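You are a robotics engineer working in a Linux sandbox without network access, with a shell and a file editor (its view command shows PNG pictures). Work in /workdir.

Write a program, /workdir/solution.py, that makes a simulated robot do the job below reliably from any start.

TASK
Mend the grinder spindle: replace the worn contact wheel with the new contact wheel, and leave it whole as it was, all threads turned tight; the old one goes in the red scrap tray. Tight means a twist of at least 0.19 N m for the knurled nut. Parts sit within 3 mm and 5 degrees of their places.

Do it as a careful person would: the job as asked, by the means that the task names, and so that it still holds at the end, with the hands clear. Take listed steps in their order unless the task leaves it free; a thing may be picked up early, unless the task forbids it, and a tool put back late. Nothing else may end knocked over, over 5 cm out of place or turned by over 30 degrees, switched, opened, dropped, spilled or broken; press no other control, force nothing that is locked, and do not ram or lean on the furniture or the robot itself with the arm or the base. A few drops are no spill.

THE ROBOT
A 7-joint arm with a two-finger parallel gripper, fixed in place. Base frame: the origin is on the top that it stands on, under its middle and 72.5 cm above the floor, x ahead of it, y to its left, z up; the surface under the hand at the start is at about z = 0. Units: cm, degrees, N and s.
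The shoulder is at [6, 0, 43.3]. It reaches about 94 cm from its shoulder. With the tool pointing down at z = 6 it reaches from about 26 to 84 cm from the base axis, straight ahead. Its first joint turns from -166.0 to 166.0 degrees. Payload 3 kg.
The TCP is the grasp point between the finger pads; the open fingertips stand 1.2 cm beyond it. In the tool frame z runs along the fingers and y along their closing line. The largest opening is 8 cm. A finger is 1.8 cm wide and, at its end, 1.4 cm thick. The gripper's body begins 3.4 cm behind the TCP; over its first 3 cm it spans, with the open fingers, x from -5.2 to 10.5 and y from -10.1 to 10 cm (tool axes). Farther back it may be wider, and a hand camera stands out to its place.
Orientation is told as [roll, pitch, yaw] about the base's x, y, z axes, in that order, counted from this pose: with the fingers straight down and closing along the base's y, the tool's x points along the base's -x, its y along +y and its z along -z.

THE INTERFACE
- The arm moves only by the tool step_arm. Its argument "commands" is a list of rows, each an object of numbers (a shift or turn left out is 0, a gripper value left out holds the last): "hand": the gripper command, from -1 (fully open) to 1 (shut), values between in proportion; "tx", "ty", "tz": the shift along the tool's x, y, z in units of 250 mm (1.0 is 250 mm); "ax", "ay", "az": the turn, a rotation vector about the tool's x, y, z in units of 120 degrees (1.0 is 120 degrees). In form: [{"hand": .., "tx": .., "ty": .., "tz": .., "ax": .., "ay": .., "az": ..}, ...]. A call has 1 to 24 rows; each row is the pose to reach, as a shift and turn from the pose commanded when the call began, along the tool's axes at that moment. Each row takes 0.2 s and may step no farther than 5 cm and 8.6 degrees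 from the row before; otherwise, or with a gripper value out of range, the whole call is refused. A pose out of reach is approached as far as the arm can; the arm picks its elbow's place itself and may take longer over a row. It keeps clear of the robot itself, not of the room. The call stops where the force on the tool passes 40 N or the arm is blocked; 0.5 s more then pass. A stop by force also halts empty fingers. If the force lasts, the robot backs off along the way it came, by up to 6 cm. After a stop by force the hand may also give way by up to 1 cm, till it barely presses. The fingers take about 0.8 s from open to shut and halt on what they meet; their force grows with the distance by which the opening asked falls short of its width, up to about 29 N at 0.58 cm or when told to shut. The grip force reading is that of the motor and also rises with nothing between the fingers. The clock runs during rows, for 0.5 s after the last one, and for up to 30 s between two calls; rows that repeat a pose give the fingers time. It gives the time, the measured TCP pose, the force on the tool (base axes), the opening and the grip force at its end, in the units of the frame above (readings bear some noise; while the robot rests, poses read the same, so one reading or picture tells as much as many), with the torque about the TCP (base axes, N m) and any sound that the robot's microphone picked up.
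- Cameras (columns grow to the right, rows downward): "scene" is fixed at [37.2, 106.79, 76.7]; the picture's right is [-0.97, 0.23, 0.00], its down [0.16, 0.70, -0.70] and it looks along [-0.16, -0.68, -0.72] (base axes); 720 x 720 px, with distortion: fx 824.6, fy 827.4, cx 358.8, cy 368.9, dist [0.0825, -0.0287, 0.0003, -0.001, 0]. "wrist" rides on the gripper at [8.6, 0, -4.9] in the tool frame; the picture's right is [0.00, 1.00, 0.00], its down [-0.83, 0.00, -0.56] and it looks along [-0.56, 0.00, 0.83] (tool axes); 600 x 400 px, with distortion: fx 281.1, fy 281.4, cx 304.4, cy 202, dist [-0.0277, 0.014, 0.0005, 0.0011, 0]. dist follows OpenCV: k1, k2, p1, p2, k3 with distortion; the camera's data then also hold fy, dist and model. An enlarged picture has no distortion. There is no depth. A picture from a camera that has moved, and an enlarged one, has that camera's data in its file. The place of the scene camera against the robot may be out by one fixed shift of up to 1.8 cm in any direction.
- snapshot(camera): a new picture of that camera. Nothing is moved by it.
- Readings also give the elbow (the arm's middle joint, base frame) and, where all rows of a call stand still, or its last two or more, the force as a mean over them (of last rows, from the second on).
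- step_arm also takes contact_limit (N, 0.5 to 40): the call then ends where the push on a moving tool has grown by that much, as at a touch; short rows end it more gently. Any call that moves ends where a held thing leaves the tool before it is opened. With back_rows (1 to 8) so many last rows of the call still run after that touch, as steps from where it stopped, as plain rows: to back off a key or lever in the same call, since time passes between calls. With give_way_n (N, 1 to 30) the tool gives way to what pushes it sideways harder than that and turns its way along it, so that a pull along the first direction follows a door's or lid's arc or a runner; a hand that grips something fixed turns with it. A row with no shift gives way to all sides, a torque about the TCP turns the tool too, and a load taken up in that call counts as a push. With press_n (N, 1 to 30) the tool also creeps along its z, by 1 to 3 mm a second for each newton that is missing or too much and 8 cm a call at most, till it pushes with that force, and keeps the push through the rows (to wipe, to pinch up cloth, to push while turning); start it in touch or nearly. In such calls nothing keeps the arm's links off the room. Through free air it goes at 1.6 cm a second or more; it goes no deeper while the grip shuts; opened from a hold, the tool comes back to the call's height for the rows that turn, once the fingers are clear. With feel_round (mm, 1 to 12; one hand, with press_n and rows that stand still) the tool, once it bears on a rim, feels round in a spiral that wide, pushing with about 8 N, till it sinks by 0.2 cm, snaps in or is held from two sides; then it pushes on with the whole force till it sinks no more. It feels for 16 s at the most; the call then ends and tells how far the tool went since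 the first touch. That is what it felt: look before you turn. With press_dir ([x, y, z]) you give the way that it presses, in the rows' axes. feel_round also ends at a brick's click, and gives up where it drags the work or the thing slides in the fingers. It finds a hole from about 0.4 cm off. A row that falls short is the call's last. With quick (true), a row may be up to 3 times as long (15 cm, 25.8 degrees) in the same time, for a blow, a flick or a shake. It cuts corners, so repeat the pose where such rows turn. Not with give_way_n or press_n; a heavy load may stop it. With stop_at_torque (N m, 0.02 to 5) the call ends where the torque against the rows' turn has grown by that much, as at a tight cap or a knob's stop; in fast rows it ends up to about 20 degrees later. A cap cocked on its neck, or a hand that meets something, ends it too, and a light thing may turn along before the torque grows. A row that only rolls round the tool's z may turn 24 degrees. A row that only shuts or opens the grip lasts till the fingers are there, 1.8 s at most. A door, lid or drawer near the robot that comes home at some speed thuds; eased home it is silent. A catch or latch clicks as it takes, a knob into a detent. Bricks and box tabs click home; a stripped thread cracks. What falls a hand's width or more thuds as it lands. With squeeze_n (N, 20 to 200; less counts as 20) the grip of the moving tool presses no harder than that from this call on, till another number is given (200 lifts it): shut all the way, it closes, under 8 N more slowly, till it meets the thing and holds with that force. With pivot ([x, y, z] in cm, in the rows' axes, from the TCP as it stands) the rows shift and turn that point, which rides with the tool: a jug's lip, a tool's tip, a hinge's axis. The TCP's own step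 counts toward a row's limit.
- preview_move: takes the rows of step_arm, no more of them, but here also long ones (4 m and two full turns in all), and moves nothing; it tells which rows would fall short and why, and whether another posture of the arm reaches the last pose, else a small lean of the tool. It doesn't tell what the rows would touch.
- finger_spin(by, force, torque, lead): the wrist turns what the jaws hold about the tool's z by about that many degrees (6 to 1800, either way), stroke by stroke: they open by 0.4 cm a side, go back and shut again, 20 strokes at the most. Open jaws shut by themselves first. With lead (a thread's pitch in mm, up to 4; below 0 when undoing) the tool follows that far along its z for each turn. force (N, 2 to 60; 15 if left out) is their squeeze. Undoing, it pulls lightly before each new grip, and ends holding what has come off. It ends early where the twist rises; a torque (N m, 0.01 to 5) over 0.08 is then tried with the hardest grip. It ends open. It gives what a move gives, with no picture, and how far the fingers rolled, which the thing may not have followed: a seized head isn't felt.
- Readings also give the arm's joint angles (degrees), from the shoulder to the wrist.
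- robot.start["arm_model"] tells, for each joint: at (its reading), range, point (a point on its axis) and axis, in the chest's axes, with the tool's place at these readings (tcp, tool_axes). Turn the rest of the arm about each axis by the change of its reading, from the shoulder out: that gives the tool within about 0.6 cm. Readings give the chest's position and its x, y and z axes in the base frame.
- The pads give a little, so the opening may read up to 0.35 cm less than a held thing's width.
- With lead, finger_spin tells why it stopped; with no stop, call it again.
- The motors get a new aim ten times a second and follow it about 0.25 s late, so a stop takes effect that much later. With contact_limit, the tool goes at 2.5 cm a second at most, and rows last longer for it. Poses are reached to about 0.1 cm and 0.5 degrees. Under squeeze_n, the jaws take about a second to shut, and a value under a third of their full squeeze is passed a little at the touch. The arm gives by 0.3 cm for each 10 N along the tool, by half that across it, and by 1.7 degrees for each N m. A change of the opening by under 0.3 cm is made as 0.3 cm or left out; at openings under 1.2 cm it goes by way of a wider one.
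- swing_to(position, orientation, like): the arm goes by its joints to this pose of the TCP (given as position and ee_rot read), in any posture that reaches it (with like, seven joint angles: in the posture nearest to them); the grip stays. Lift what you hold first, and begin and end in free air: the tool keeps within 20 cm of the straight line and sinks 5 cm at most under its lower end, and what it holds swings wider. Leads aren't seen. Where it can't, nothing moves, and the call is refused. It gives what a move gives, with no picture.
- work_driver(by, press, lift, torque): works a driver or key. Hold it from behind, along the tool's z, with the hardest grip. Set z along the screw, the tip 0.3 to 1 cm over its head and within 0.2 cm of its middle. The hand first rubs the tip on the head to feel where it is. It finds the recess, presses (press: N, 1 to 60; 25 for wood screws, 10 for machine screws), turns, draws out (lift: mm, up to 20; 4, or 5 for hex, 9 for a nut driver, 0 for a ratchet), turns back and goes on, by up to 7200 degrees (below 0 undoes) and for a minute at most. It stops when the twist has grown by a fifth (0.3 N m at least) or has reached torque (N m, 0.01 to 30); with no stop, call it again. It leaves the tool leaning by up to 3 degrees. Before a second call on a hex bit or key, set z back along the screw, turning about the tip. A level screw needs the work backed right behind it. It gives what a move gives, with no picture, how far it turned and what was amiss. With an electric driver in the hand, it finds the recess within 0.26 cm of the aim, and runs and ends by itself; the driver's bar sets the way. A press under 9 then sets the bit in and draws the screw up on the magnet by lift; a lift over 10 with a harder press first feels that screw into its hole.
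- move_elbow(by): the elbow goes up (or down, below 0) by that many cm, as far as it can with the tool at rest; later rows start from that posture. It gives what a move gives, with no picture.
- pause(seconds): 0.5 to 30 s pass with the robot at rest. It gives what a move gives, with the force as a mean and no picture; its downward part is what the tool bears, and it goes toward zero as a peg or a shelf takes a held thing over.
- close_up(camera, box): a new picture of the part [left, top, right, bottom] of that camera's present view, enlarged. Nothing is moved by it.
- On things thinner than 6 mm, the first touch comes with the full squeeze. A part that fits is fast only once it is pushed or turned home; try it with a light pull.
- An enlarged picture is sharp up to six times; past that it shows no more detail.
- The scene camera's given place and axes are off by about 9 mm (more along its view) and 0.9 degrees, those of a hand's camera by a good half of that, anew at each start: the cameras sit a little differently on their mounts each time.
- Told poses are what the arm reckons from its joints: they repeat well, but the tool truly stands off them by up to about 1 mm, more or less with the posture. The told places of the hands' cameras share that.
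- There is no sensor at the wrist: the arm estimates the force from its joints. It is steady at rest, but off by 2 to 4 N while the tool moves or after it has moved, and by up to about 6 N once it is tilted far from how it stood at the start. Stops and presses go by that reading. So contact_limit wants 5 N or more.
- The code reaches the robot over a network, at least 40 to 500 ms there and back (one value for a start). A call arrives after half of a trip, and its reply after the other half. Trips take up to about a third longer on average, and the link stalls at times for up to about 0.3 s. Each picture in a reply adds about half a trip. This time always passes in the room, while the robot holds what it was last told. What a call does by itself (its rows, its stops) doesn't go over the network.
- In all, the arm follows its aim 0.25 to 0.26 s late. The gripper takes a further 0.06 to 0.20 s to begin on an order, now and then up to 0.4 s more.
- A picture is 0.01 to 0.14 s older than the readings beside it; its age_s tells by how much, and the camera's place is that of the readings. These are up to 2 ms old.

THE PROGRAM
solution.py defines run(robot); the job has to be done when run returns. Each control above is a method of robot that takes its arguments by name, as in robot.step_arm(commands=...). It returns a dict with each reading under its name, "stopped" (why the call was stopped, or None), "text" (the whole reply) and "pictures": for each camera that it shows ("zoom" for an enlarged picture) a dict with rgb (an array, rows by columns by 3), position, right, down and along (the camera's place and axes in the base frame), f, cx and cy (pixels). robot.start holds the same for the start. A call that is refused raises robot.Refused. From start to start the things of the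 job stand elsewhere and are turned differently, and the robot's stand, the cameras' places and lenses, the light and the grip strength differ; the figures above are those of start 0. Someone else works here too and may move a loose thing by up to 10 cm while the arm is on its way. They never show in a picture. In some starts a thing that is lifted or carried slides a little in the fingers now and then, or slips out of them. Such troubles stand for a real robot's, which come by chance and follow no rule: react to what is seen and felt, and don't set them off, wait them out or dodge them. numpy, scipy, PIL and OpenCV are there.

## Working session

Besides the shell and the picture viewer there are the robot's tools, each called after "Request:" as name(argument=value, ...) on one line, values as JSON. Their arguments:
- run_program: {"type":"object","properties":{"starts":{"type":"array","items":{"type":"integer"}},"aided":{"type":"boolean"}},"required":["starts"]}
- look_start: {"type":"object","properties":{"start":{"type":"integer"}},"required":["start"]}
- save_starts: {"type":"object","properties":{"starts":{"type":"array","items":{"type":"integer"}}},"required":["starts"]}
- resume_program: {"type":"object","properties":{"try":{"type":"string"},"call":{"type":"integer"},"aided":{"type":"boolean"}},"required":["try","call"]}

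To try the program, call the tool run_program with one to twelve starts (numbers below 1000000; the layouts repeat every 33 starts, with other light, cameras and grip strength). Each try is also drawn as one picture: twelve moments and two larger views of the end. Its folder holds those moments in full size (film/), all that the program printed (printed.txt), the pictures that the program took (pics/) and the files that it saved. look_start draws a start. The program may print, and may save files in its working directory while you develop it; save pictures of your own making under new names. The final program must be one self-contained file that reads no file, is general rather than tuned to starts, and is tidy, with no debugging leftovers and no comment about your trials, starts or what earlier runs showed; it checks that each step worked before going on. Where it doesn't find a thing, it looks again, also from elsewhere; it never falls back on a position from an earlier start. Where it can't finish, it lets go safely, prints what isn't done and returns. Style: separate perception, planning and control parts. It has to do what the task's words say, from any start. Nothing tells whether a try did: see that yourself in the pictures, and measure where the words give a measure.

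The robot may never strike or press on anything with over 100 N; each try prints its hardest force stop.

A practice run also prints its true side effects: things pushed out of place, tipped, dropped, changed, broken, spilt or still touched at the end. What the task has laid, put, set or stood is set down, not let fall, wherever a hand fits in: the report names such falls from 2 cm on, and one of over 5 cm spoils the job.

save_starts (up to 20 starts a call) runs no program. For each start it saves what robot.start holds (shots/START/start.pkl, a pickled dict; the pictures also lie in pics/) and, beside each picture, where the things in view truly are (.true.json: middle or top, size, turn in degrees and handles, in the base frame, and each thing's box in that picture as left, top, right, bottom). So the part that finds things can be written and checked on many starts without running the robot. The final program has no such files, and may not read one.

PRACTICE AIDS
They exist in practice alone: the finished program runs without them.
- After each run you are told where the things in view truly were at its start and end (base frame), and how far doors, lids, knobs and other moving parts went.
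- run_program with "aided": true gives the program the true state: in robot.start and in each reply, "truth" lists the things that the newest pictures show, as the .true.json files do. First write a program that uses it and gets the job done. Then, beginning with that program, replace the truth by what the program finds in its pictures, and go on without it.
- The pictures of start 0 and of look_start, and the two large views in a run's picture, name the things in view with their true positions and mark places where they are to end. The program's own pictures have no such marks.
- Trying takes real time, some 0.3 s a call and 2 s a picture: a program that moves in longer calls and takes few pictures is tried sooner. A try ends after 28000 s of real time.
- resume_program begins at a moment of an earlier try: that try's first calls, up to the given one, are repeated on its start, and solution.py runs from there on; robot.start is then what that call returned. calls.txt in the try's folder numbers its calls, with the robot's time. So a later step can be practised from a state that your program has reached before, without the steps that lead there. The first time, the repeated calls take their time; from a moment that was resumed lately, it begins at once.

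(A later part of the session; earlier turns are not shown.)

View /tmp/sheet1.png

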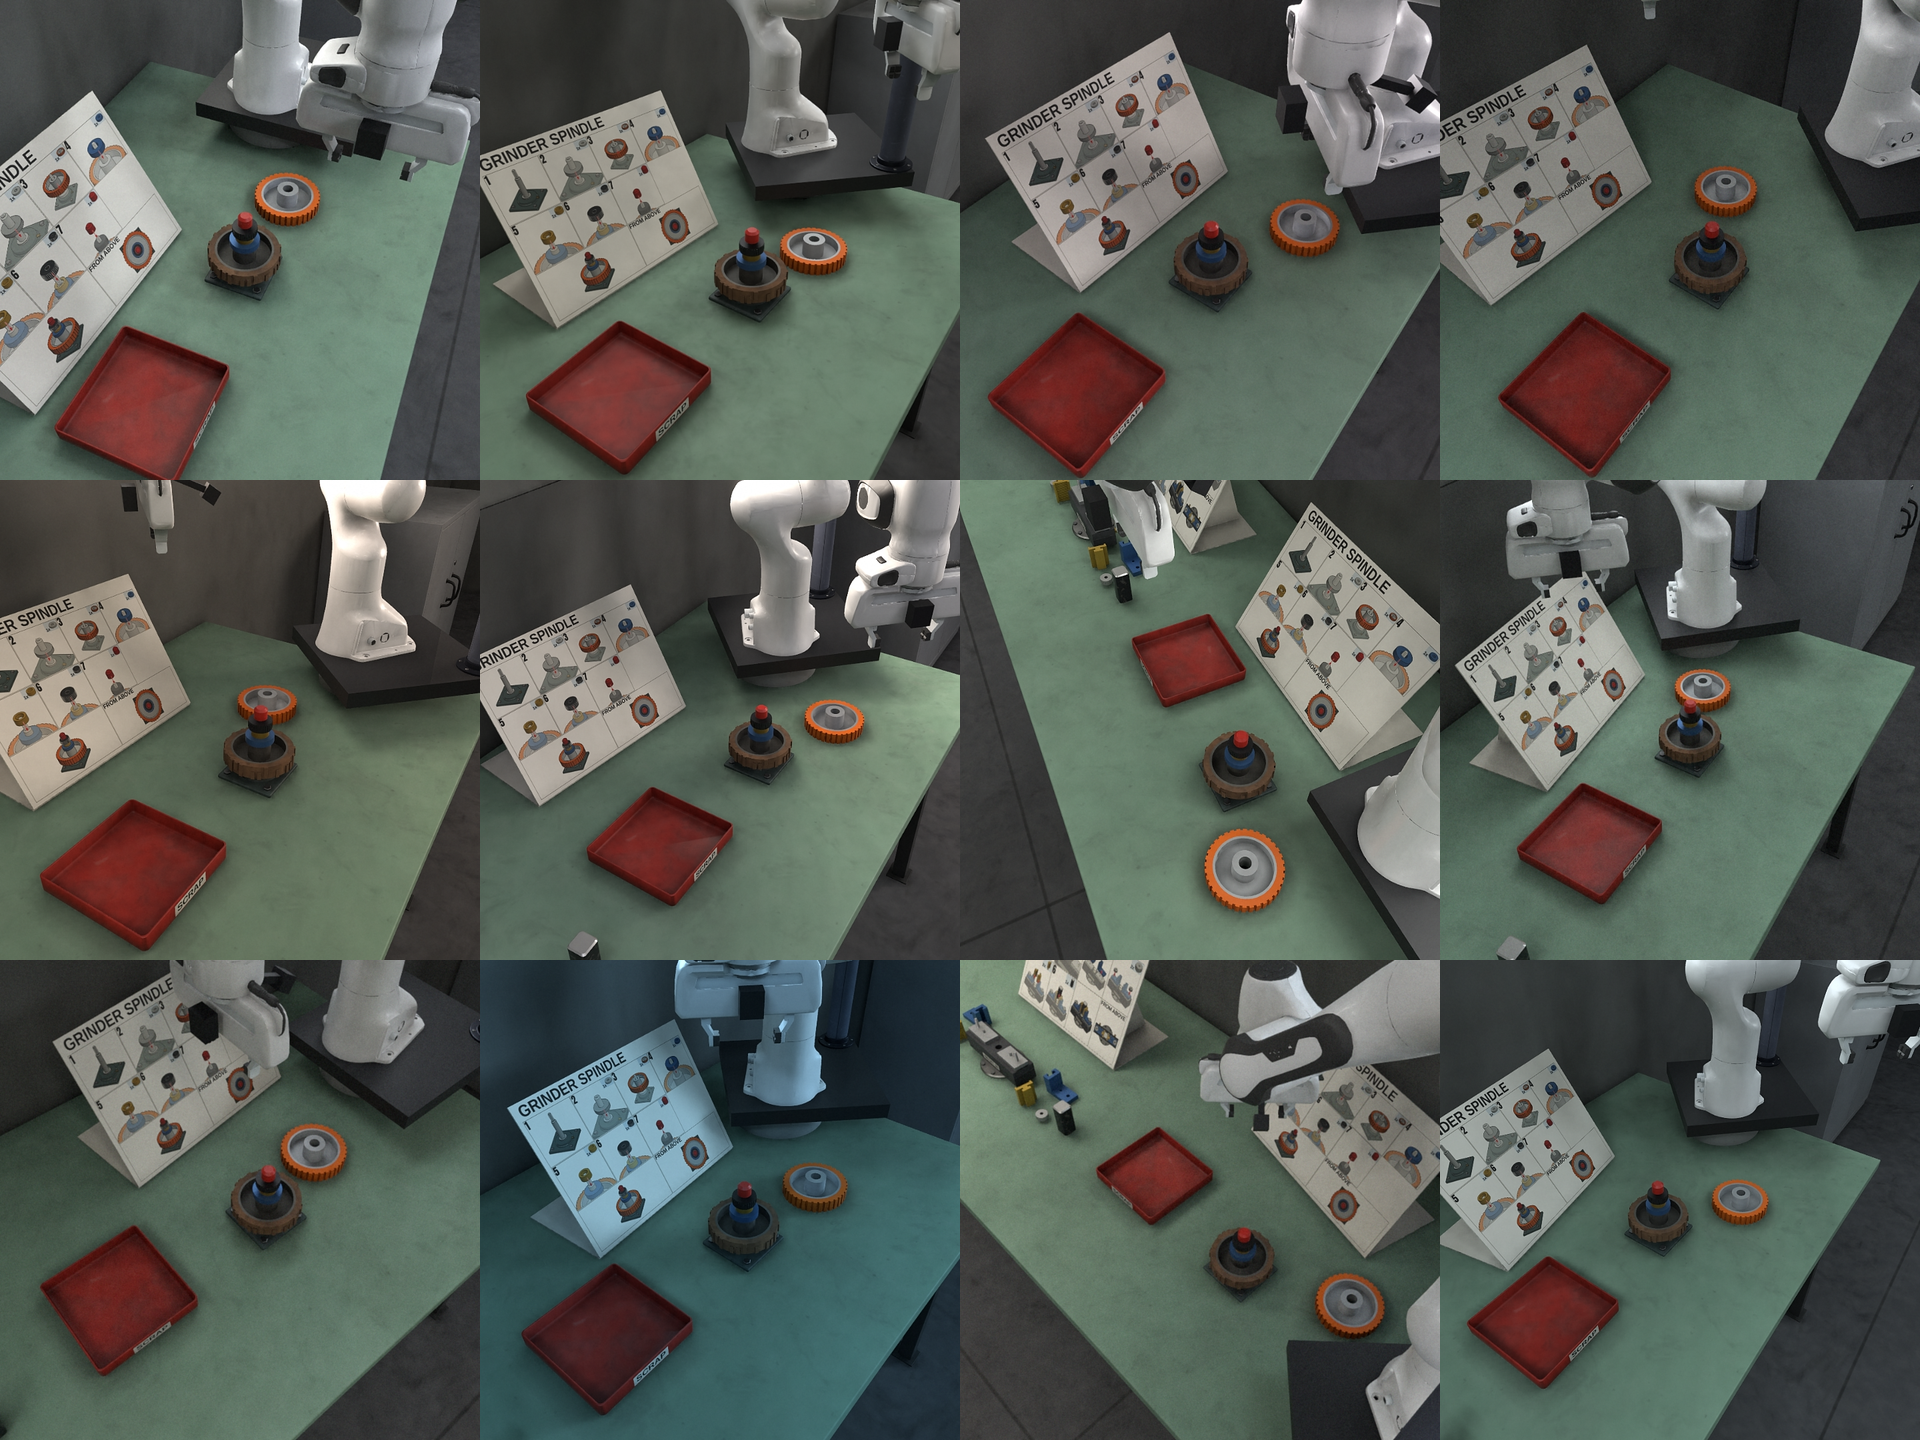

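View /tmp/sheet2.png

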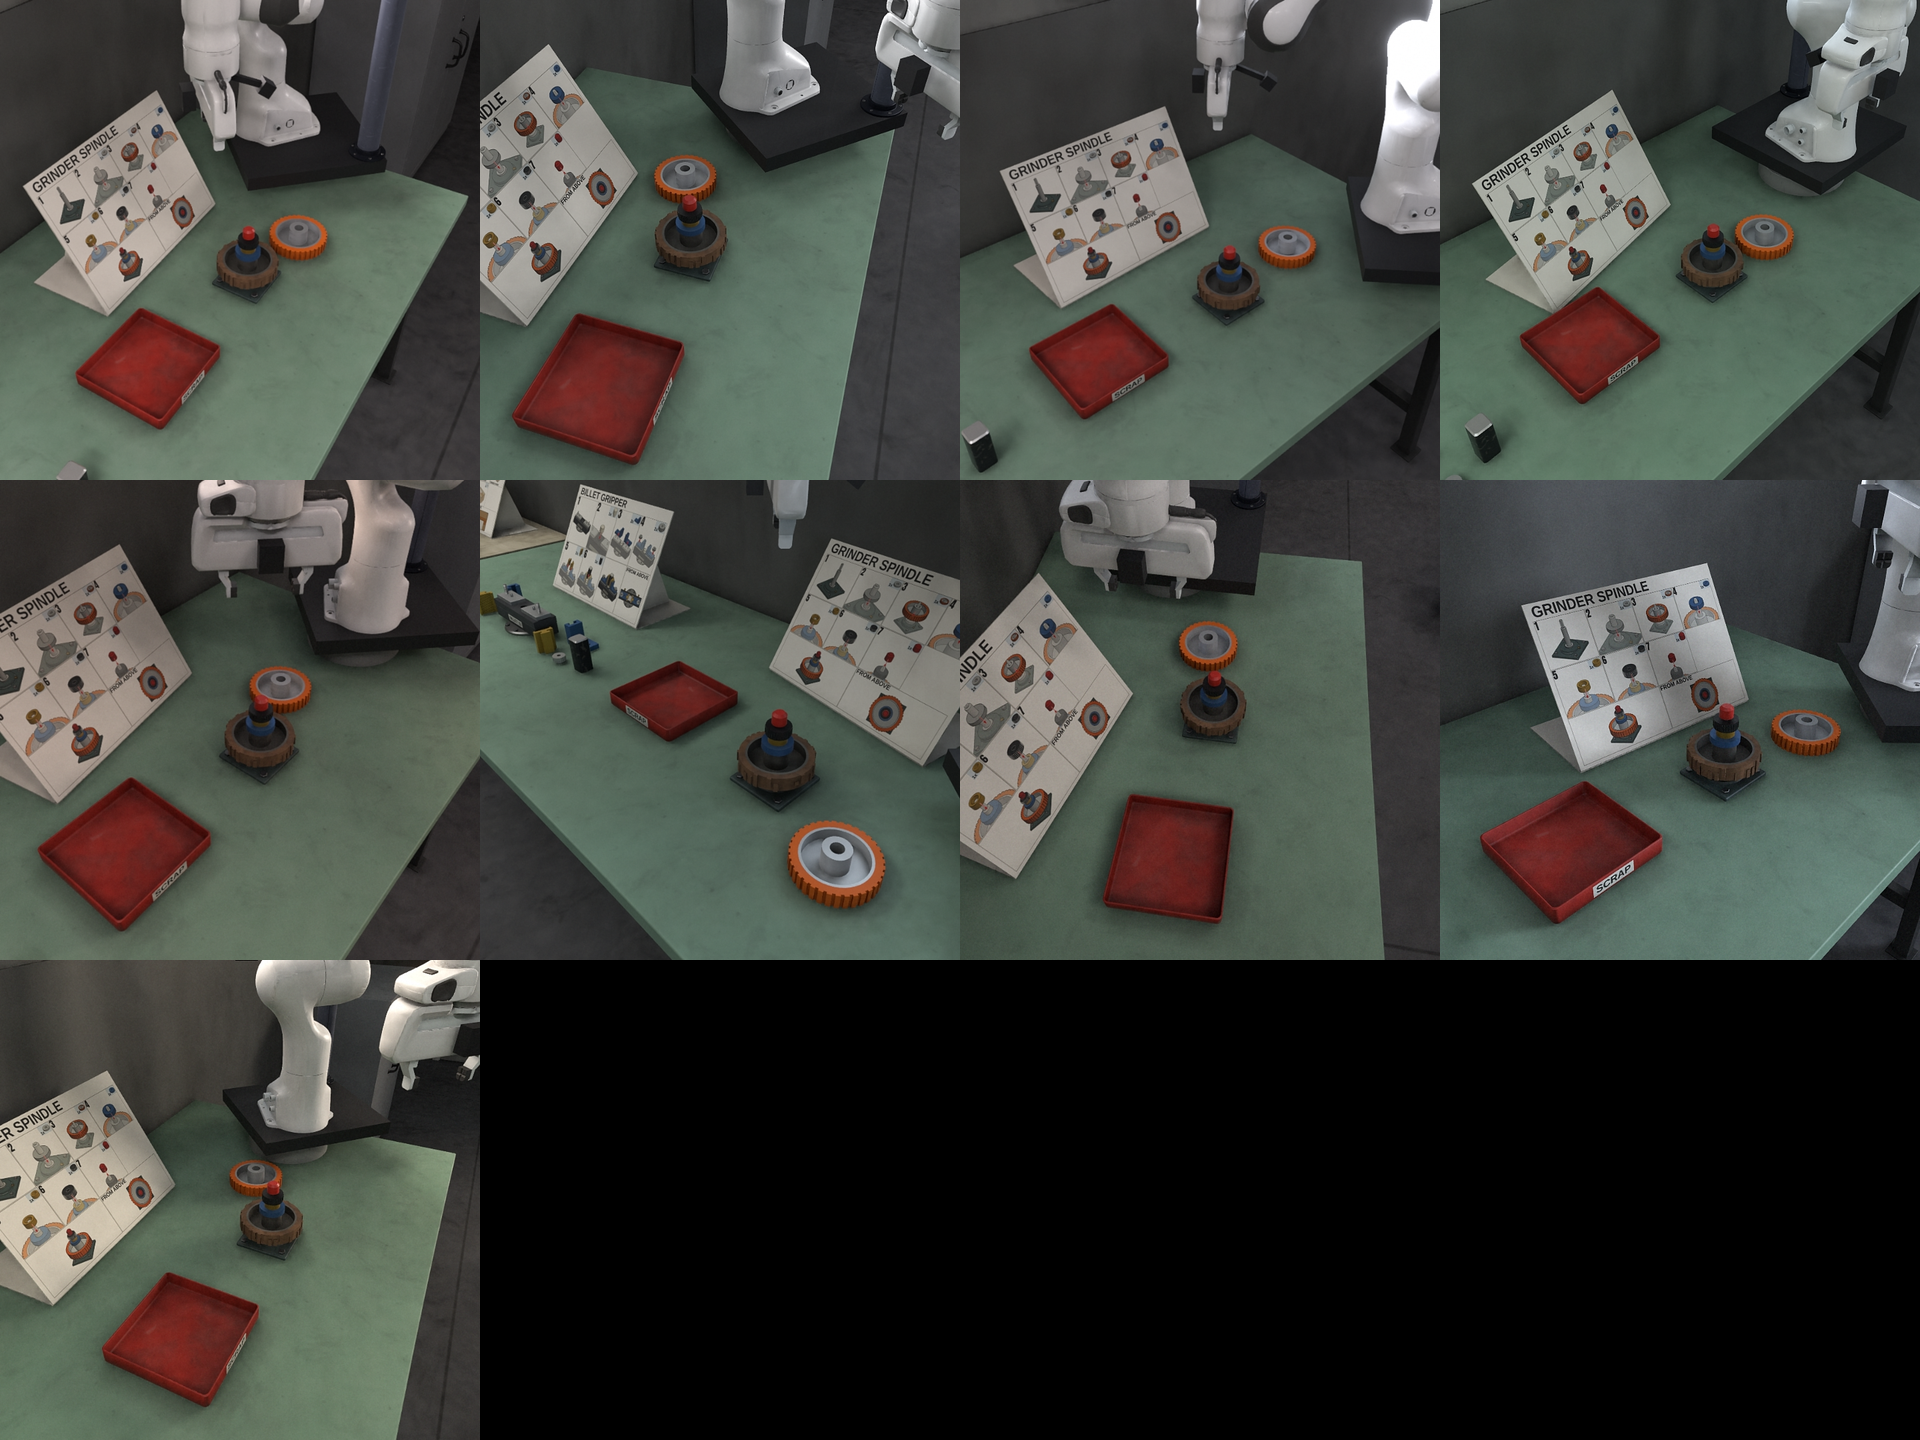

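```bash
mkdir -p /workdir/dev; cd /workdir; cat > dev/base.py <<'EOF'
import numpy as np, cv2, pickle
from scipy.spatial.transform import Rotation as Rot
R0=np.diag([-1.,1.,-1.])
def rot_of(e): return Rot.from_euler('xyz',e,degrees=True).as_matrix()@R0
def yawR(y): return rot_of([0,0,y])
class Arm:
    def __init__(s,robot):
        s.r=robot; s.last=robot.start
        s.p=np.array(robot.start['position'],float); s.R=rot_of(robot.start['ee_rot']); s.hand=-1
    def rows(s,poses,hand=None):
        out=[]
        for p,R in poses:
            t=s.R.T@(p-s.p)/25; a=Rot.from_matrix(s.R.T@R).as_rotvec(degrees=True)/120
            d=dict(tx=t[0],ty=t[1],tz=t[2],ax=a[0],ay=a[1],az=a[2])
            d={k:float(v) for k,v in d.items()}
            if hand is not None: d['hand']=float(hand)
            out.append(d)
        return out
    def sync(s):
        s.p=np.array(s.last['position'],float); s.R=rot_of(s.last['ee_rot'])
    def go(s,p,R=None,step=4.5,astep=8,hand=None,hold=0,**kw):
        p=np.array(p,float); R=s.R if R is None else R
        rv=Rot.from_matrix(s.R.T@R).as_rotvec()
        n=max(1,int(np.ceil(max(np.linalg.norm(p-s.p)/step,np.degrees(np.linalg.norm(rv))/astep))))
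        poses=[(s.p+(p-s.p)*(i+1)/n,s.R@Rot.from_rotvec(rv*(i+1)/n).as_matrix()) for i in range(n)]
        poses+=[poses[-1]]*hold
        for k in range(0,len(poses),20):
            ch=poses[k:k+20]
            s.last=s.r.step_arm(commands=s.rows(ch,hand),**kw)
            if s.last['stopped']:
                s.sync(); break
            s.p,s.R=ch[-1]
        return s.last
    def grip(s,w,**kw):
        s.last=s.r.step_arm(commands=[{'hand':float(np.clip(1-w/4,-1,1))}],**kw); return s.last
def show(tag,r):
    print(tag,{k:r.get(k) for k in ('clock','position','ee_rot','contact_force','wrist_torque','gripper_width','grip_force','stopped')})
def save(name,pic):
    cv2.imwrite(name+'.png',pic['rgb'][...,::-1])
    pickle.dump(pic,open(name+'.pkl','wb'))
def truth(r,name):
    for t in r['truth']:
        if t['name']==name: return t
EOF
cat dev/base.py > solution.py; cat >> solution.py <<'EOF'
def run(robot):
    a=Arm(robot)
    print(robot.start['truth'])
    z=robot.close_up(camera='scene',box=[130,110,440,440]); print(z['text']); print({k:(v if k!='rgb' else v.shape) for k,v in z['pictures']['zoom'].items()})
    z=robot.close_up(camera='scene',box=[335,345,465,495])
    z=robot.close_up(camera='scene',box=[470,350,590,470])
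    c=np.array([20.4,43.3])
    yaw=np.degrees(np.arctan2(c[1],c[0]))
    r=a.go([*a.p[:2],38],yawR(yaw)); print(r['text']); print(list(r['pictures']))
    r=a.go([*c,25]); print(r['text'])
    r=a.go([*c,17]); print(r['text'])
    z=robot.close_up(camera='wrist',box=[200,150,400,350]); print(z['text']); print({k:(v if k!='rgb' else v.shape) for k,v in z['pictures']['zoom'].items()})
    u=np.array([np.cos(np.radians(yaw)),np.sin(np.radians(yaw))])
    r=a.go([*(c-6*u),17]); print(r['text'])
    z=robot.close_up(camera='wrist',box=[150,50,450,350])
    r=a.go([*(c-6*u),25]);
    r=a.go([3.4,36.9,25],yawR(85)); 
    r=a.go([3.4,36.9,10]); print(r['text'])
    z=robot.close_up(camera='wrist',box=[100,50,500,400])
    r=a.go([3.4,36.9,25]); 
EOF
```

```text
(no output)
```

Request:
run_program(starts=[1], aided=true)

```text
start 1: the program ran to its end; ended at 13 s after 14 calls; force stops 0; side effects: none; picture: runs/004_start1/film.png
truly, at the start (base frame, cm): new contact wheel middle [3.4, 36.9, 2.0], turned -129.0 degrees; clamp flange middle [20.4, 43.3, 8.0], turned -135.0 degrees; spacer sleeve middle [20.4, 43.3, 9.3], turned -135.0 degrees; knurled nut middle [20.4, 43.3, 10.9], turned -135.0 degrees; thread cap middle [20.4, 43.3, 13.1], turned -135.0 degrees; worn contact wheel middle [20.4, 43.3, 5.4], turned -135.0 degrees; red scrap tray top [43.7, 62.4, 0.4], turned -135.0 degrees; leaflet middle [35.2, 19.9, 13.3], turned -126.0 degrees
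truly, at the end (base frame, cm): new contact wheel middle [3.4, 36.9, 2.0], turned -129.0 degrees; clamp flange middle [20.4, 43.3, 8.0], turned -135.0 degrees; spacer sleeve middle [20.4, 43.3, 9.3], turned -135.0 degrees; knurled nut middle [20.4, 43.3, 10.9], turned -135.0 degrees; thread cap middle [20.4, 43.3, 13.1], turned -135.0 degrees; worn contact wheel middle [20.4, 43.3, 5.4], turned -135.0 degrees; red scrap tray top [43.7, 62.4, 0.4], turned -135.0 degrees; leaflet middle [35.2, 19.9, 13.3], turned -126.0 degrees
7998]), 'along': array([ 0.0206, -0.7996, -0.6002]), 'f': 1753.2, 'cx': 520.6, 'cy': 563.8, 'age_s': 0.026, 'rgb': (720, 720, 3)}
clock: 3.0
position: [10.05, 41.14, 37.99]
ee_rot: [0.2, -0.1, 65.0]
contact_force: [0.3, -1.0, 0.0]
wrist_torque: [0.14, -0.12, -0.09]
gripper_width: 8.01
grip_force: 0.0
joint angles: [81.4, -19.7, 2.9, 147.7, 1.5, 51.8, 18.2]
elbow: [5.21, -2.8, 75.8]
joints allow a turn about the tool's z of: [120.0, -270.0]
chest position: [-0.0, -0.01, 43.29]
chest axes: [[1.0, 0.0, 0.0], [0.0, 1.0, 0.0], [0.0, 0.0, 1.0]]
[]
clock: 4.7
position: [20.43, 43.26, 24.94]
ee_rot: [-0.1, 0.1, 64.8]
contact_force: [0.0, -0.8, -0.1]
wrist_torque: [0.03, -0.01, -0.02]
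gripper_width: 8.01
grip_force: 0.1
joint angles: [74.2, 3.3, -2.6, 145.8, 0.1, 31.0, 6.7]
elbow: [9.1, 9.59, 74.38]
joints allow a turn about the tool's z of: [110.0, -210.0]
chest position: [-0.0, -0.01, 43.29]
chest axes: [[1.0, 0.0, 0.0], [0.0, 1.0, 0.0], [0.0, 0.0, 1.0]]
clock: 5.7
position: [20.44, 43.31, 16.98]
ee_rot: [-0.1, 0.1, 64.7]
contact_force: [0.2, -0.8, 0.9]
wrist_torque: [0.11, -0.05, 0.11]
gripper_width: 8.01
grip_force: 0.0
joint angles: [76.7, 16.2, -4.4, 145.0, 3.6, 19.0, 4.3]
elbow: [10.51, 16.1, 71.39]
joints allow a turn about the tool's z of: [150.0, -260.0]
chest position: [-0.0, -0.01, 43.29]
chest axes: [[1.0, 0.0, 0.0], [0.0, 1.0, 0.0], [0.0, 0.0, 1.0]]
1.96 times; it has an f, cx and cy of its own
{'position': array([16.72, 35.5 , 21.87]), 'right': array([-0.9038,  0.4279, -0.002 ]), 'down': array([0.3527, 0.7478, 0.5624]), 'along': array([ 0.2422,  0.5076, -0.8269]), 'f': 552.3, 'cx': 309.1, 'cy': 102.5, 'age_s': 0.047, 'rgb': (396, 600, 3)}
clock: 7.1
position: [17.8, 37.83, 16.94]
ee_rot: [-0.1, -0.1, 64.8]
contact_force: [-0.5, -0.1, 0.0]
wrist_torque: [0.05, 0.07, 0.07]
gripper_width: 8.01
grip_force: 0.0
joint angles: [77.5, 10.1, -4.2, 156.2, 2.7, 13.6, 6.0]
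elbow: [9.49, 13.21, 72.99]
joints allow a turn about the tool's z of: [150.0, -260.0]
chest position: [-0.0, -0.01, 43.29]
chest axes: [[1.0, 0.0, 0.0], [0.0, 1.0, 0.0], [0.0, 0.0, 1.0]]
clock: 11.2
position: [3.42, 36.88, 10.01]
ee_rot: [0.1, 0.1, 84.9]
contact_force: [0.7, -0.9, 0.9]
wrist_torque: [0.04, -0.06, 0.06]
gripper_width: 8.01
grip_force: 0.0
joint angles: [92.4, 23.1, 0.2, 156.9, -5.4, 0.0, 13.1]
elbow: [5.1, 19.99, 69.1]
joints allow a turn about the tool's z of: [160.0, -270.0]
chest position: [-0.0, -0.01, 43.29]
chest axes: [[1.0, 0.0, 0.0], [0.0, 1.0, 0.0], [0.0, 0.0, 1.0]]
```

```bash
cd /workdir/runs/004_start1; ls . pics film; cat calls.txt; head -c 2500 printed.txt
```

```text
.:
calls.txt
film
film.png
pics
printed.txt
solution.py

film:
00_0s.png
01_0s.png
02_6s.png
03_6s.png
04_6s.png
05_6s.png
06_11s.png
07_11s.png
08_11s.png
09_11s.png
10_13s.png
11_13s.png

pics:
000_scene.json
000_scene.png
000_wrist.json
000_wrist.png
001_zoom.json
001_zoom.png
002_zoom.json
002_zoom.png
003_zoom.json
003_zoom.png
008_zoom.json
008_zoom.png
010_zoom.json
010_zoom.png
015_zoom.json
015_zoom.png
1 0.1 s close_up
2 0.3 s close_up
3 0.5 s close_up
4 3.0 s step_arm
5 4.7 s step_arm
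6 5.7 s step_arm
7 5.8 s close_up
8 7.1 s step_arm
9 7.2 s close_up
10 8.3 s step_arm
11 9.7 s step_arm
12 11.2 s step_arm
13 11.3 s close_up
14 12.8 s step_arm
[{'name': 'new contact wheel', 'centre': [3.4, 36.9, 2.0], 'size': [13.0, 13.0, 4.0], 'yaw': -129.0, 'tilt': 0, 'foot_top_z': [0.0, 4.0]}, {'name': 'clamp flange', 'centre': [20.4, 43.3, 8.0], 'size': [5.2, 5.2, 1.2], 'yaw': -135.0, 'tilt': 0, 'foot_top_z': [7.4, 8.6]}, {'name': 'spacer sleeve', 'centre': [20.4, 43.3, 9.3], 'size': [3.2, 3.2, 1.4], 'yaw': -135.0, 'tilt': 0, 'foot_top_z': [8.6, 10.0]}, {'name': 'knurled nut', 'centre': [20.4, 43.3, 10.9], 'size': [4.2, 4.2, 1.6], 'yaw': -135.0, 'tilt': 0, 'foot_top_z': [10.1, 11.7]}, {'name': 'thread cap', 'centre': [20.4, 43.3, 13.1], 'size': [2.4, 2.4, 2.0], 'yaw': -135.0, 'tilt': 0, 'foot_top_z': [12.1, 14.1]}, {'name': 'worn contact wheel', 'centre': [20.4, 43.3, 5.4], 'size': [13.0, 13.0, 4.0], 'yaw': -135.0, 'tilt': 0, 'foot_top_z': [3.4, 7.4]}, {'name': 'red scrap tray', 'top': [43.7, 62.4, 0.4], 'size': [18.0, 18.0], 'yaw': -135.0}, {'name': 'leaflet', 'centre': [35.2, 19.9, 13.3], 'size': [42.0, 19.3, 26.5], 'yaw': -126.0, 'tilt': 0, 'foot_top_z': [0.0, 26.5]}]
2.20 times; it has an f, cx and cy of its own
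{'position': array([ 23.13, 118.46,  70.04]), 'right': array([-0.9997, -0.0258,  0.    ]), 'down': array([-0.0155,  0.6   , -0.7998]), 'along': array([ 0.0206, -0.7996, -0.6002]), 'f': 1753.2, 'cx': 520.6, 'cy': 563.8, 'age_s': 0.026, 'rgb': (720, 720, 3)}
clock: 3.0
position: [10.05, 41.14, 37.99]
ee_rot: [0.2, -0.1, 65.0]
contact_force: [0.3, -1.0, 0.0]
wrist_torque: [0.14, -0.12, -0.09]
gripper_width: 8.01
grip_force: 0.0
joint angles: [81.4, -19.7, 2.9, 147.7, 1.5, 51.8, 18.2]
elbow: [5.21, -2.8, 75.8]
joints allow a turn about the tool's z of: [120.0, -270.0]
chest position: [-0.0, -0.01, 43.29]
chest axes: [[1.0, 0.0, 0.0], [0.0, 1.0, 0.0], [0.0, 0.0, 1.0]]
[]
clock: 4.7
position: [20.43, 43.26, 24.94]
ee_rot: [-0.1, 0.1, 64.8]
contact_force: [0.0, -0.8, -0.1]
wrist_torque: [0.03, -0.01, -0.02]
gripper_width: 8.01
grip_force: 0.1
joint angles: [74.2, 3.3, -2.6, 145.8, 0.1, 31.0, 6.7]
elbow: [9.1, 9.59, 74.38]
joints allow a turn about the tool's z of: [110.0, -210.0]
chest position: [-0.0, -0.01, 43.29]
chest axes: [[1.0, 0.0, 0.0], [0.0, 1.0, 0.0], [0.0, 0.0, 1.0]]
clock: 5.7
position: [20.44, 43.31, 16.98]
ee_rot: [-0.1, 0.1, 64.7]
contact_force: [0.2, -0.8, 0.9]
wrist_torque: [0.11, -0.05, 0.11]
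gripper_width: 8.01
grip_force: 0.0
joint angles: [76.7, 16.2, -4.4, 145.0, 3.6, 19.0, 4.3]
elbow: [10.51, 16.1, 71.39]
joints allow a turn about the tool's z of: [150.0, -260.0]
chest position: 
```

```bash
cd /workdir/runs/004_start1/pics; python3 -c "
from PIL import Image
im=Image.new('RGB',(1800,1320))
for n,p in (('001',(0,0)),('002',(720,0)),('008',(0,720)),('010',(600,720)),('015',(1200,720))):
    im.paste(Image.open(n+'_zoom.png'),p)
im.paste(Image.open('003_zoom.png').resize((360,360)),(1440,0))
im.save('/tmp/a.png')"
```

```text
(no output)
```

View /tmp/a.png

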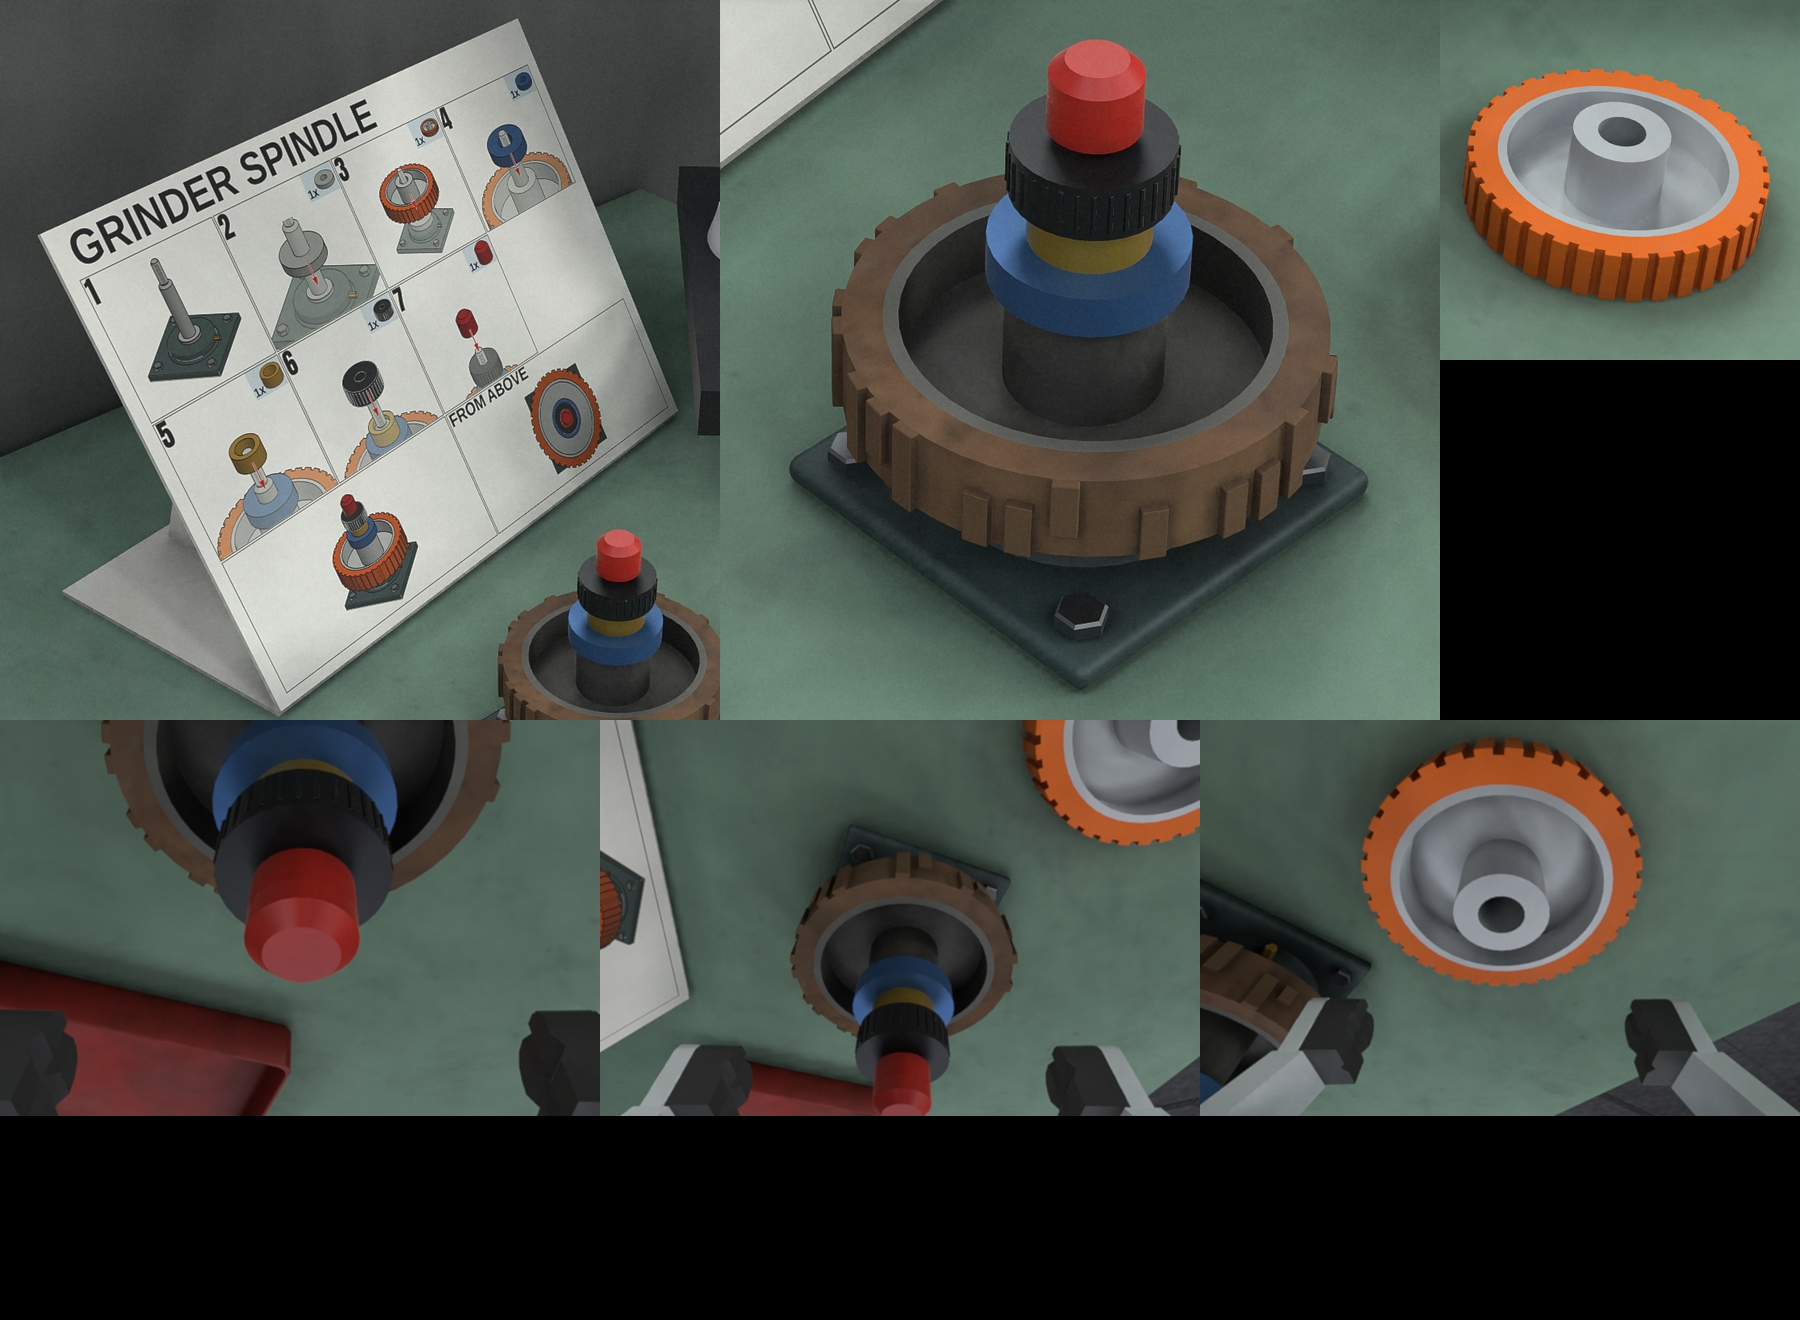

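```bash
cd /workdir; cat dev/base.py > solution.py; cat >> solution.py <<'EOF'
def proj(pic,P):
    d=np.array(P)-pic['position']; z=d@pic['along']
    return np.array([pic['cx']+pic['f']*(d@pic['right'])/z,pic['cy']+pic['f']*(d@pic['down'])/z])
def zoom_at(robot,cam,P,half):
    pic=robot.start['pictures'][cam]
    u,v=proj(pic,P)
    return robot.close_up(camera=cam,box=[int(u-half),int(v-half),int(u+half),int(v+half)])['pictures']['zoom']
def run(robot):
    a=Arm(robot)
    cam=robot.start['pictures']['scene']['position']
    P=np.array([18,55,27.])
    a.go([18,55,35.]); 
    d=cam-P; d/=np.linalg.norm(d)
    # view along tool y
    z=np.array([0,0,-1.]); z-=d*(z@d); z/=np.linalg.norm(z)
    R=np.c_[np.cross(d,z),d,z]
    r=a.go(P,R,hold=2); show('y',r)
    save('side',zoom_at(robot,'scene',P-z*6,130)); pickle.dump((r['position'],r['ee_rot']),open('side_pose.pkl','wb'))
    R=np.c_[-d,np.cross(z,-d),z]
    r=a.go(P,R,hold=2); show('x',r)
    save('front',zoom_at(robot,'scene',P-z*6,140)); pickle.dump((r['position'],r['ee_rot']),open('front_pose.pkl','wb'))
    r=a.grip(2); show('g',r)
    save('front2',zoom_at(robot,'scene',P-z*1,60))
    r=a.grip(8)
    c=np.array([20.37,43.28])
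    yaw=np.degrees(np.arctan2(c[1],c[0]))
    a.go([*c,25],yawR(yaw)); a.go([*c,13.4],hold=2)
    r=a.grip(0,squeeze_n=20); show('grip',r); print(r['text'])
    save('capgrip',robot.close_up(camera='wrist',box=[150,200,450,400])['pictures']['zoom'])
    for k in range(8):
        r=a.go([*c,13.4+.15*(k+1)],hold=2); show('pull',r)
        if abs(r['contact_force'][2])>20: break
    save('pull',zoom_at(robot,'scene',[*c,12],60))
    r=a.go([*c,20],hold=2,contact_limit=15); show('up',r);print(r['text'])
    save('up',zoom_at(robot,'scene',[*c,13],60))
EOF
```

```text
(no output)
```

Request:
run_program(starts=[1], aided=true)

```text
start 1: the program ran to its end; ended at 31 s after 23 calls; force stops 0; side effects: spindle cap is still touched; picture: runs/005_start1/film.png
truly, at the start (base frame, cm): new contact wheel middle [3.4, 36.9, 2.0], turned -129.0 degrees; clamp flange middle [20.4, 43.3, 8.0], turned -135.0 degrees; spacer sleeve middle [20.4, 43.3, 9.3], turned -135.0 degrees; knurled nut middle [20.4, 43.3, 10.9], turned -135.0 degrees; thread cap middle [20.4, 43.3, 13.1], turned -135.0 degrees; worn contact wheel middle [20.4, 43.3, 5.4], turned -135.0 degrees; red scrap tray top [43.7, 62.4, 0.4], turned -135.0 degrees; leaflet middle [35.2, 19.9, 13.3], turned -126.0 degrees
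truly, at the end (base frame, cm): new contact wheel middle [3.4, 36.9, 2.0], turned -129.0 degrees; clamp flange middle [20.4, 43.3, 8.0], turned -135.0 degrees; spacer sleeve middle [20.4, 43.3, 9.3], turned -135.0 degrees; knurled nut middle [20.4, 43.3, 10.9], turned -135.0 degrees; thread cap middle [20.3, 43.3, 19.6], turned -135.0 degrees; worn contact wheel middle [20.4, 43.3, 5.4], turned -135.0 degrees; red scrap tray top [43.7, 62.4, 0.4], turned -135.0 degrees; leaflet middle [35.2, 19.9, 13.3], turned -126.0 degrees; red scrap tray middle [43.7, 62.4, 1.5], turned -135.0 degrees
osition: [-0.0, -0.01, 43.29]
chest axes: [[1.0, 0.0, 0.0], [0.0, 1.0, 0.0], [0.0, 0.0, 1.0]]
pull {'clock': 18.2, 'position': [20.37, 43.3, 13.38], 'ee_rot': [0.0, -0.1, 64.8], 'contact_force': [-0.5, -0.6, -2.0], 'wrist_torque': [0.2, -0.14, 0.05], 'gripper_width': 2.32, 'grip_force': 17.1, 'stopped': None}
pull {'clock': 19.4, 'position': [20.38, 43.28, 13.71], 'ee_rot': [0.1, -0.1, 64.8], 'contact_force': [-0.1, -0.8, -0.6], 'wrist_torque': [0.21, 0.05, 0.08], 'gripper_width': 2.32, 'grip_force': 17.1, 'stopped': None}
pull {'clock': 20.7, 'position': [20.39, 43.31, 13.78], 'ee_rot': [0.1, -0.1, 64.8], 'contact_force': [0.0, -0.9, -0.5], 'wrist_torque': [0.2, -0.01, -0.01], 'gripper_width': 2.32, 'grip_force': 17.4, 'stopped': None}
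pull {'clock': 22.0, 'position': [20.38, 43.28, 13.98], 'ee_rot': [0.1, -0.1, 64.9], 'contact_force': [0.2, -0.9, 0.0], 'wrist_torque': [0.19, 0.04, -0.04], 'gripper_width': 2.32, 'grip_force': 17.0, 'stopped': None}
pull {'clock': 23.2, 'position': [20.38, 43.29, 14.12], 'ee_rot': [0.1, -0.1, 64.9], 'contact_force': [0.8, -0.9, -0.2], 'wrist_torque': [0.24, 0.07, -0.04], 'gripper_width': 2.32, 'grip_force': 17.3, 'stopped': None}
pull {'clock': 24.4, 'position': [20.36, 43.29, 14.24], 'ee_rot': [0.1, -0.1, 64.9], 'contact_force': [0.2, -0.8, -0.2], 'wrist_torque': [0.23, -0.04, -0.04], 'gripper_width': 2.32, 'grip_force': 17.2, 'stopped': None}
pull {'clock': 25.7, 'position': [20.38, 43.31, 14.4], 'ee_rot': [0.1, -0.1, 64.9], 'contact_force': [0.0, -1.0, -0.1], 'wrist_torque': [0.2, -0.08, 0.0], 'gripper_width': 2.32, 'grip_force': 17.4, 'stopped': None}
pull {'clock': 27.0, 'position': [20.36, 43.27, 14.6], 'ee_rot': [0.1, -0.1, 64.9], 'contact_force': [-0.2, -0.8, 0.0], 'wrist_torque': [0.2, -0.09, -0.17], 'gripper_width': 2.32, 'grip_force': 17.2, 'stopped': None}
up {'clock': 30.4, 'position': [20.35, 43.29, 19.97], 'ee_rot': [0.1, -0.1, 64.9], 'contact_force': [1.0, -0.1, 0.0], 'wrist_torque': [-0.05, 0.06, -0.1], 'gripper_width': 2.32, 'grip_force': 17.5, 'stopped': None}
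clock: 30.4
position: [20.35, 43.29, 19.97]
ee_rot: [0.1, -0.1, 64.9]
contact_force: [1.0, -0.1, 0.0]
mean force: [1.12, -0.06, 0.08]
wrist_torque: [-0.05, 0.06, -0.1]
gripper_width: 2.32
grip_force: 17.5
joint angles: [41.7, 12.6, 27.6, 145.6, -14.4, 23.8, 17.2]
elbow: [13.89, 12.18, 72.5]
joints allow a turn about the tool's z of: [110.0, -260.0]
chest position: [-0.0, -0.01, 43.29]
chest axes: [[1.0, 0.0, 0.0], [0.0, 1.0, 0.0], [0.0, 0.0, 1.0]]
```

```bash
cd /workdir/runs/005_start1; ls; cat > /workdir/dev/mont.py <<'EOF'
import sys
from PIL import Image
# mont.py out cols width files...
out,cols,w=sys.argv[1],int(sys.argv[2]),int(sys.argv[3]); fs=sys.argv[4:]
ims=[Image.open(f).convert('RGB') for f in fs]
ims=[i.resize((w,int(i.height*w/i.width)),Image.LANCZOS) for i in ims]
rows=[ims[k:k+cols] for k in range(0,len(ims),cols)]
H=[max(i.height for i in r) for r in rows]
im=Image.new('RGB',(cols*w,sum(H)))
y=0
for r,h in zip(rows,H):
    for j,i in enumerate(r): im.paste(i,(j*w,y))
    y+=h
im.save(out)
EOF
python3 /workdir/dev/mont.py /tmp/a.png 3 600 side.png front.png front2.png capgrip.png pull.png up.png
```

```text
calls.txt
capgrip.pkl
capgrip.png
film
film.png
front.pkl
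front.png
front2.pkl
front2.png
front_pose.pkl
pics
printed.txt
pull.pkl
pull.png
side.pkl
side.png
side_pose.pkl
solution.py
up.pkl
up.png
```

View /tmp/a.png

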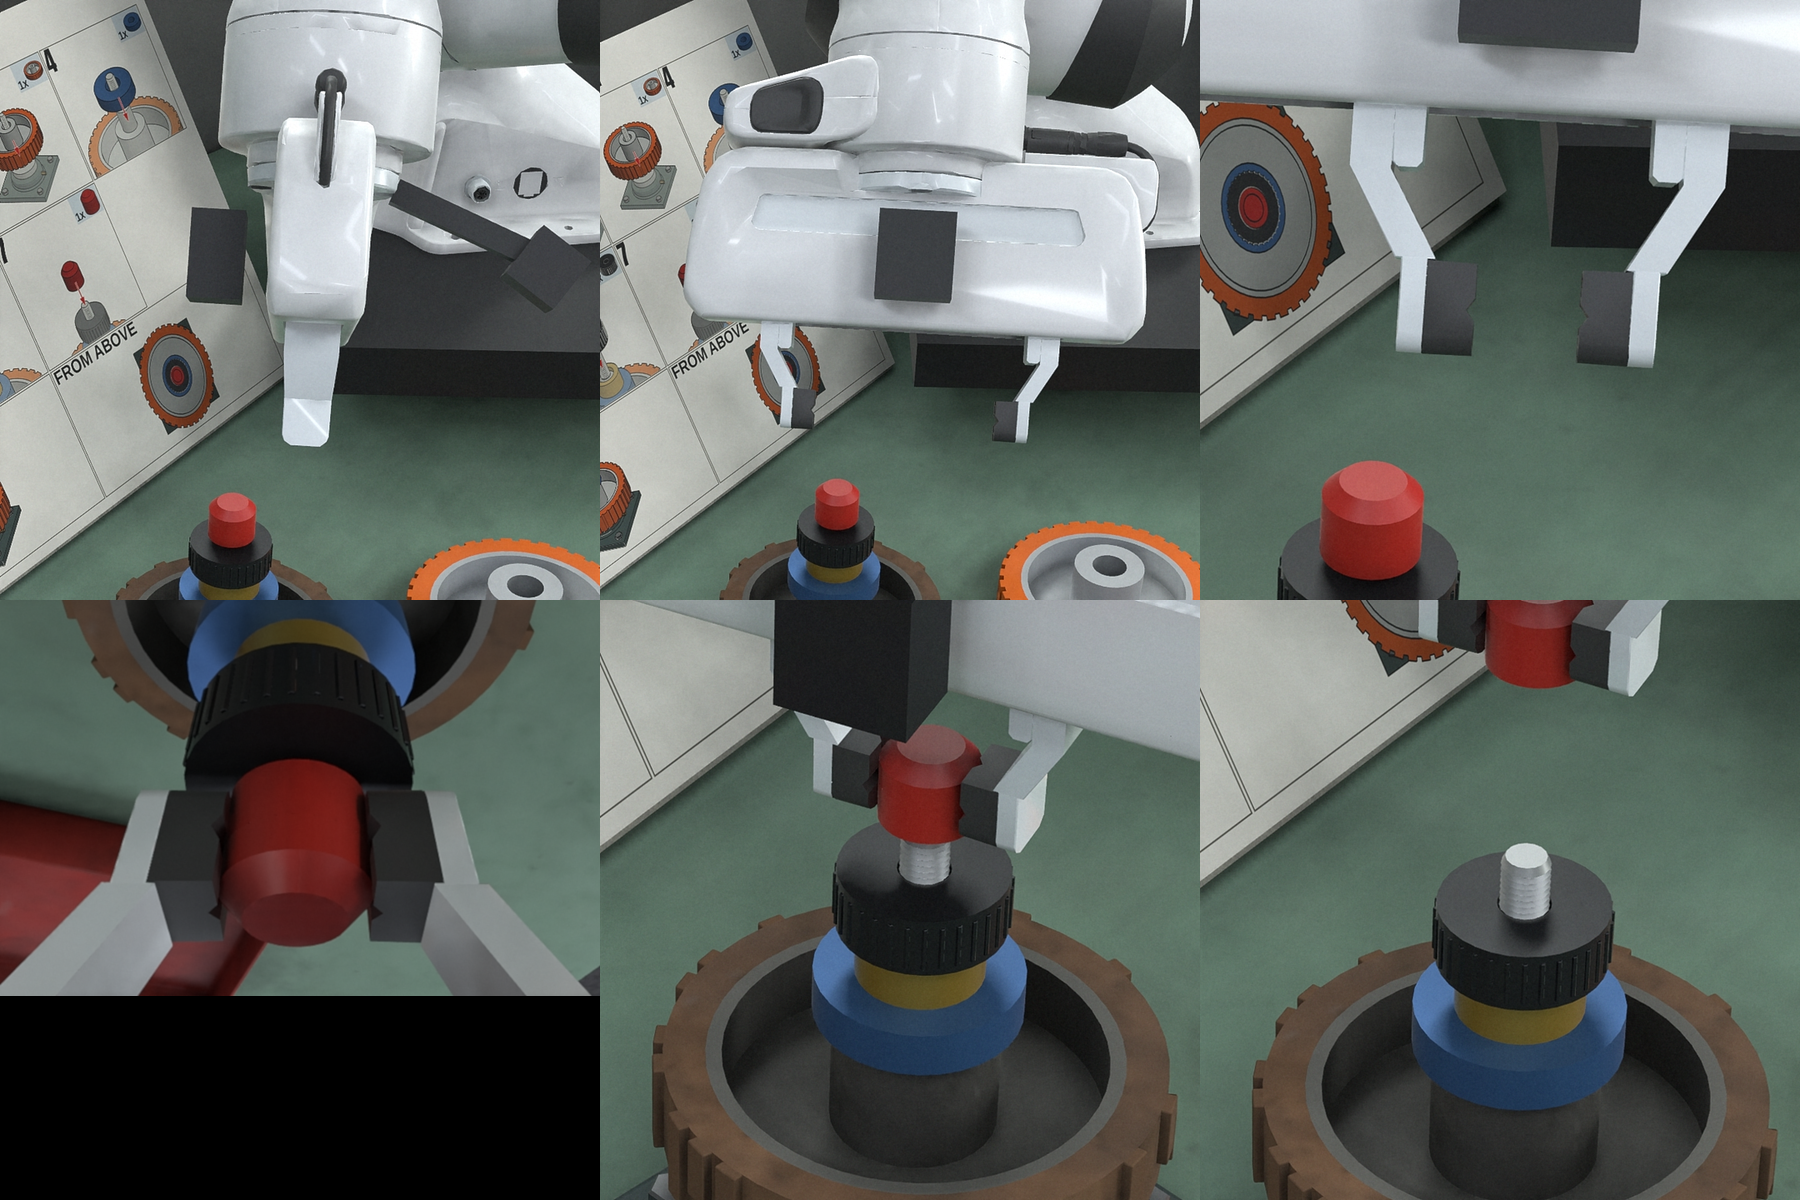

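```bash
cd /workdir/runs/005_start1; cat > /tmp/m.py <<'EOF'
import sys; sys.path.insert(0,'/workdir/dev')
from base import *
pic=pickle.load(open('side.pkl','rb')); p,e=pickle.load(open('side_pose.pkl','rb')); R=rot_of(e); p=np.array(p)
# rectify to tool x-z plane at y=0
S=50; xs=np.arange(-8,12,1/S); zs=np.arange(-13,3,1/S)
X,Z=np.meshgrid(xs,zs)
P=p+X[...,None]*R[:,0]+Z[...,None]*R[:,2]
d=P-pic['position']; zz=d@pic['along']
u=pic['cx']+pic['f']*(d@pic['right'])/zz; v=pic['cy']+pic['f']*(d@pic['down'])/zz
im=cv2.remap(pic['rgb'],u.astype('f'),v.astype('f'),cv2.INTER_CUBIC)
im=np.clip((im/255.)**0.6*255,0,255).astype('uint8')
for x in range(-8,12):
    cv2.line(im,(int((x+8)*S),0),(int((x+8)*S),im.shape[0]),(255,255,0) if x else (255,0,0),1); cv2.putText(im,str(x),(int((x+8)*S)+2,12),0,.4,(255,0,0))
for z in range(-13,3):
    cv2.line(im,(0,int((z+13)*S)),(im.shape[1],int((z+13)*S)),(255,255,0) if z else (255,0,0),1); cv2.putText(im,str(z),(2,int((z+13)*S)-2),0,.4,(255,0,0))
cv2.imwrite('/tmp/a.png',im[...,::-1])
print(np.linalg.norm(p-pic['position']))
EOF
python3 /tmp/m.py
```

```text
76.86789381790032
```

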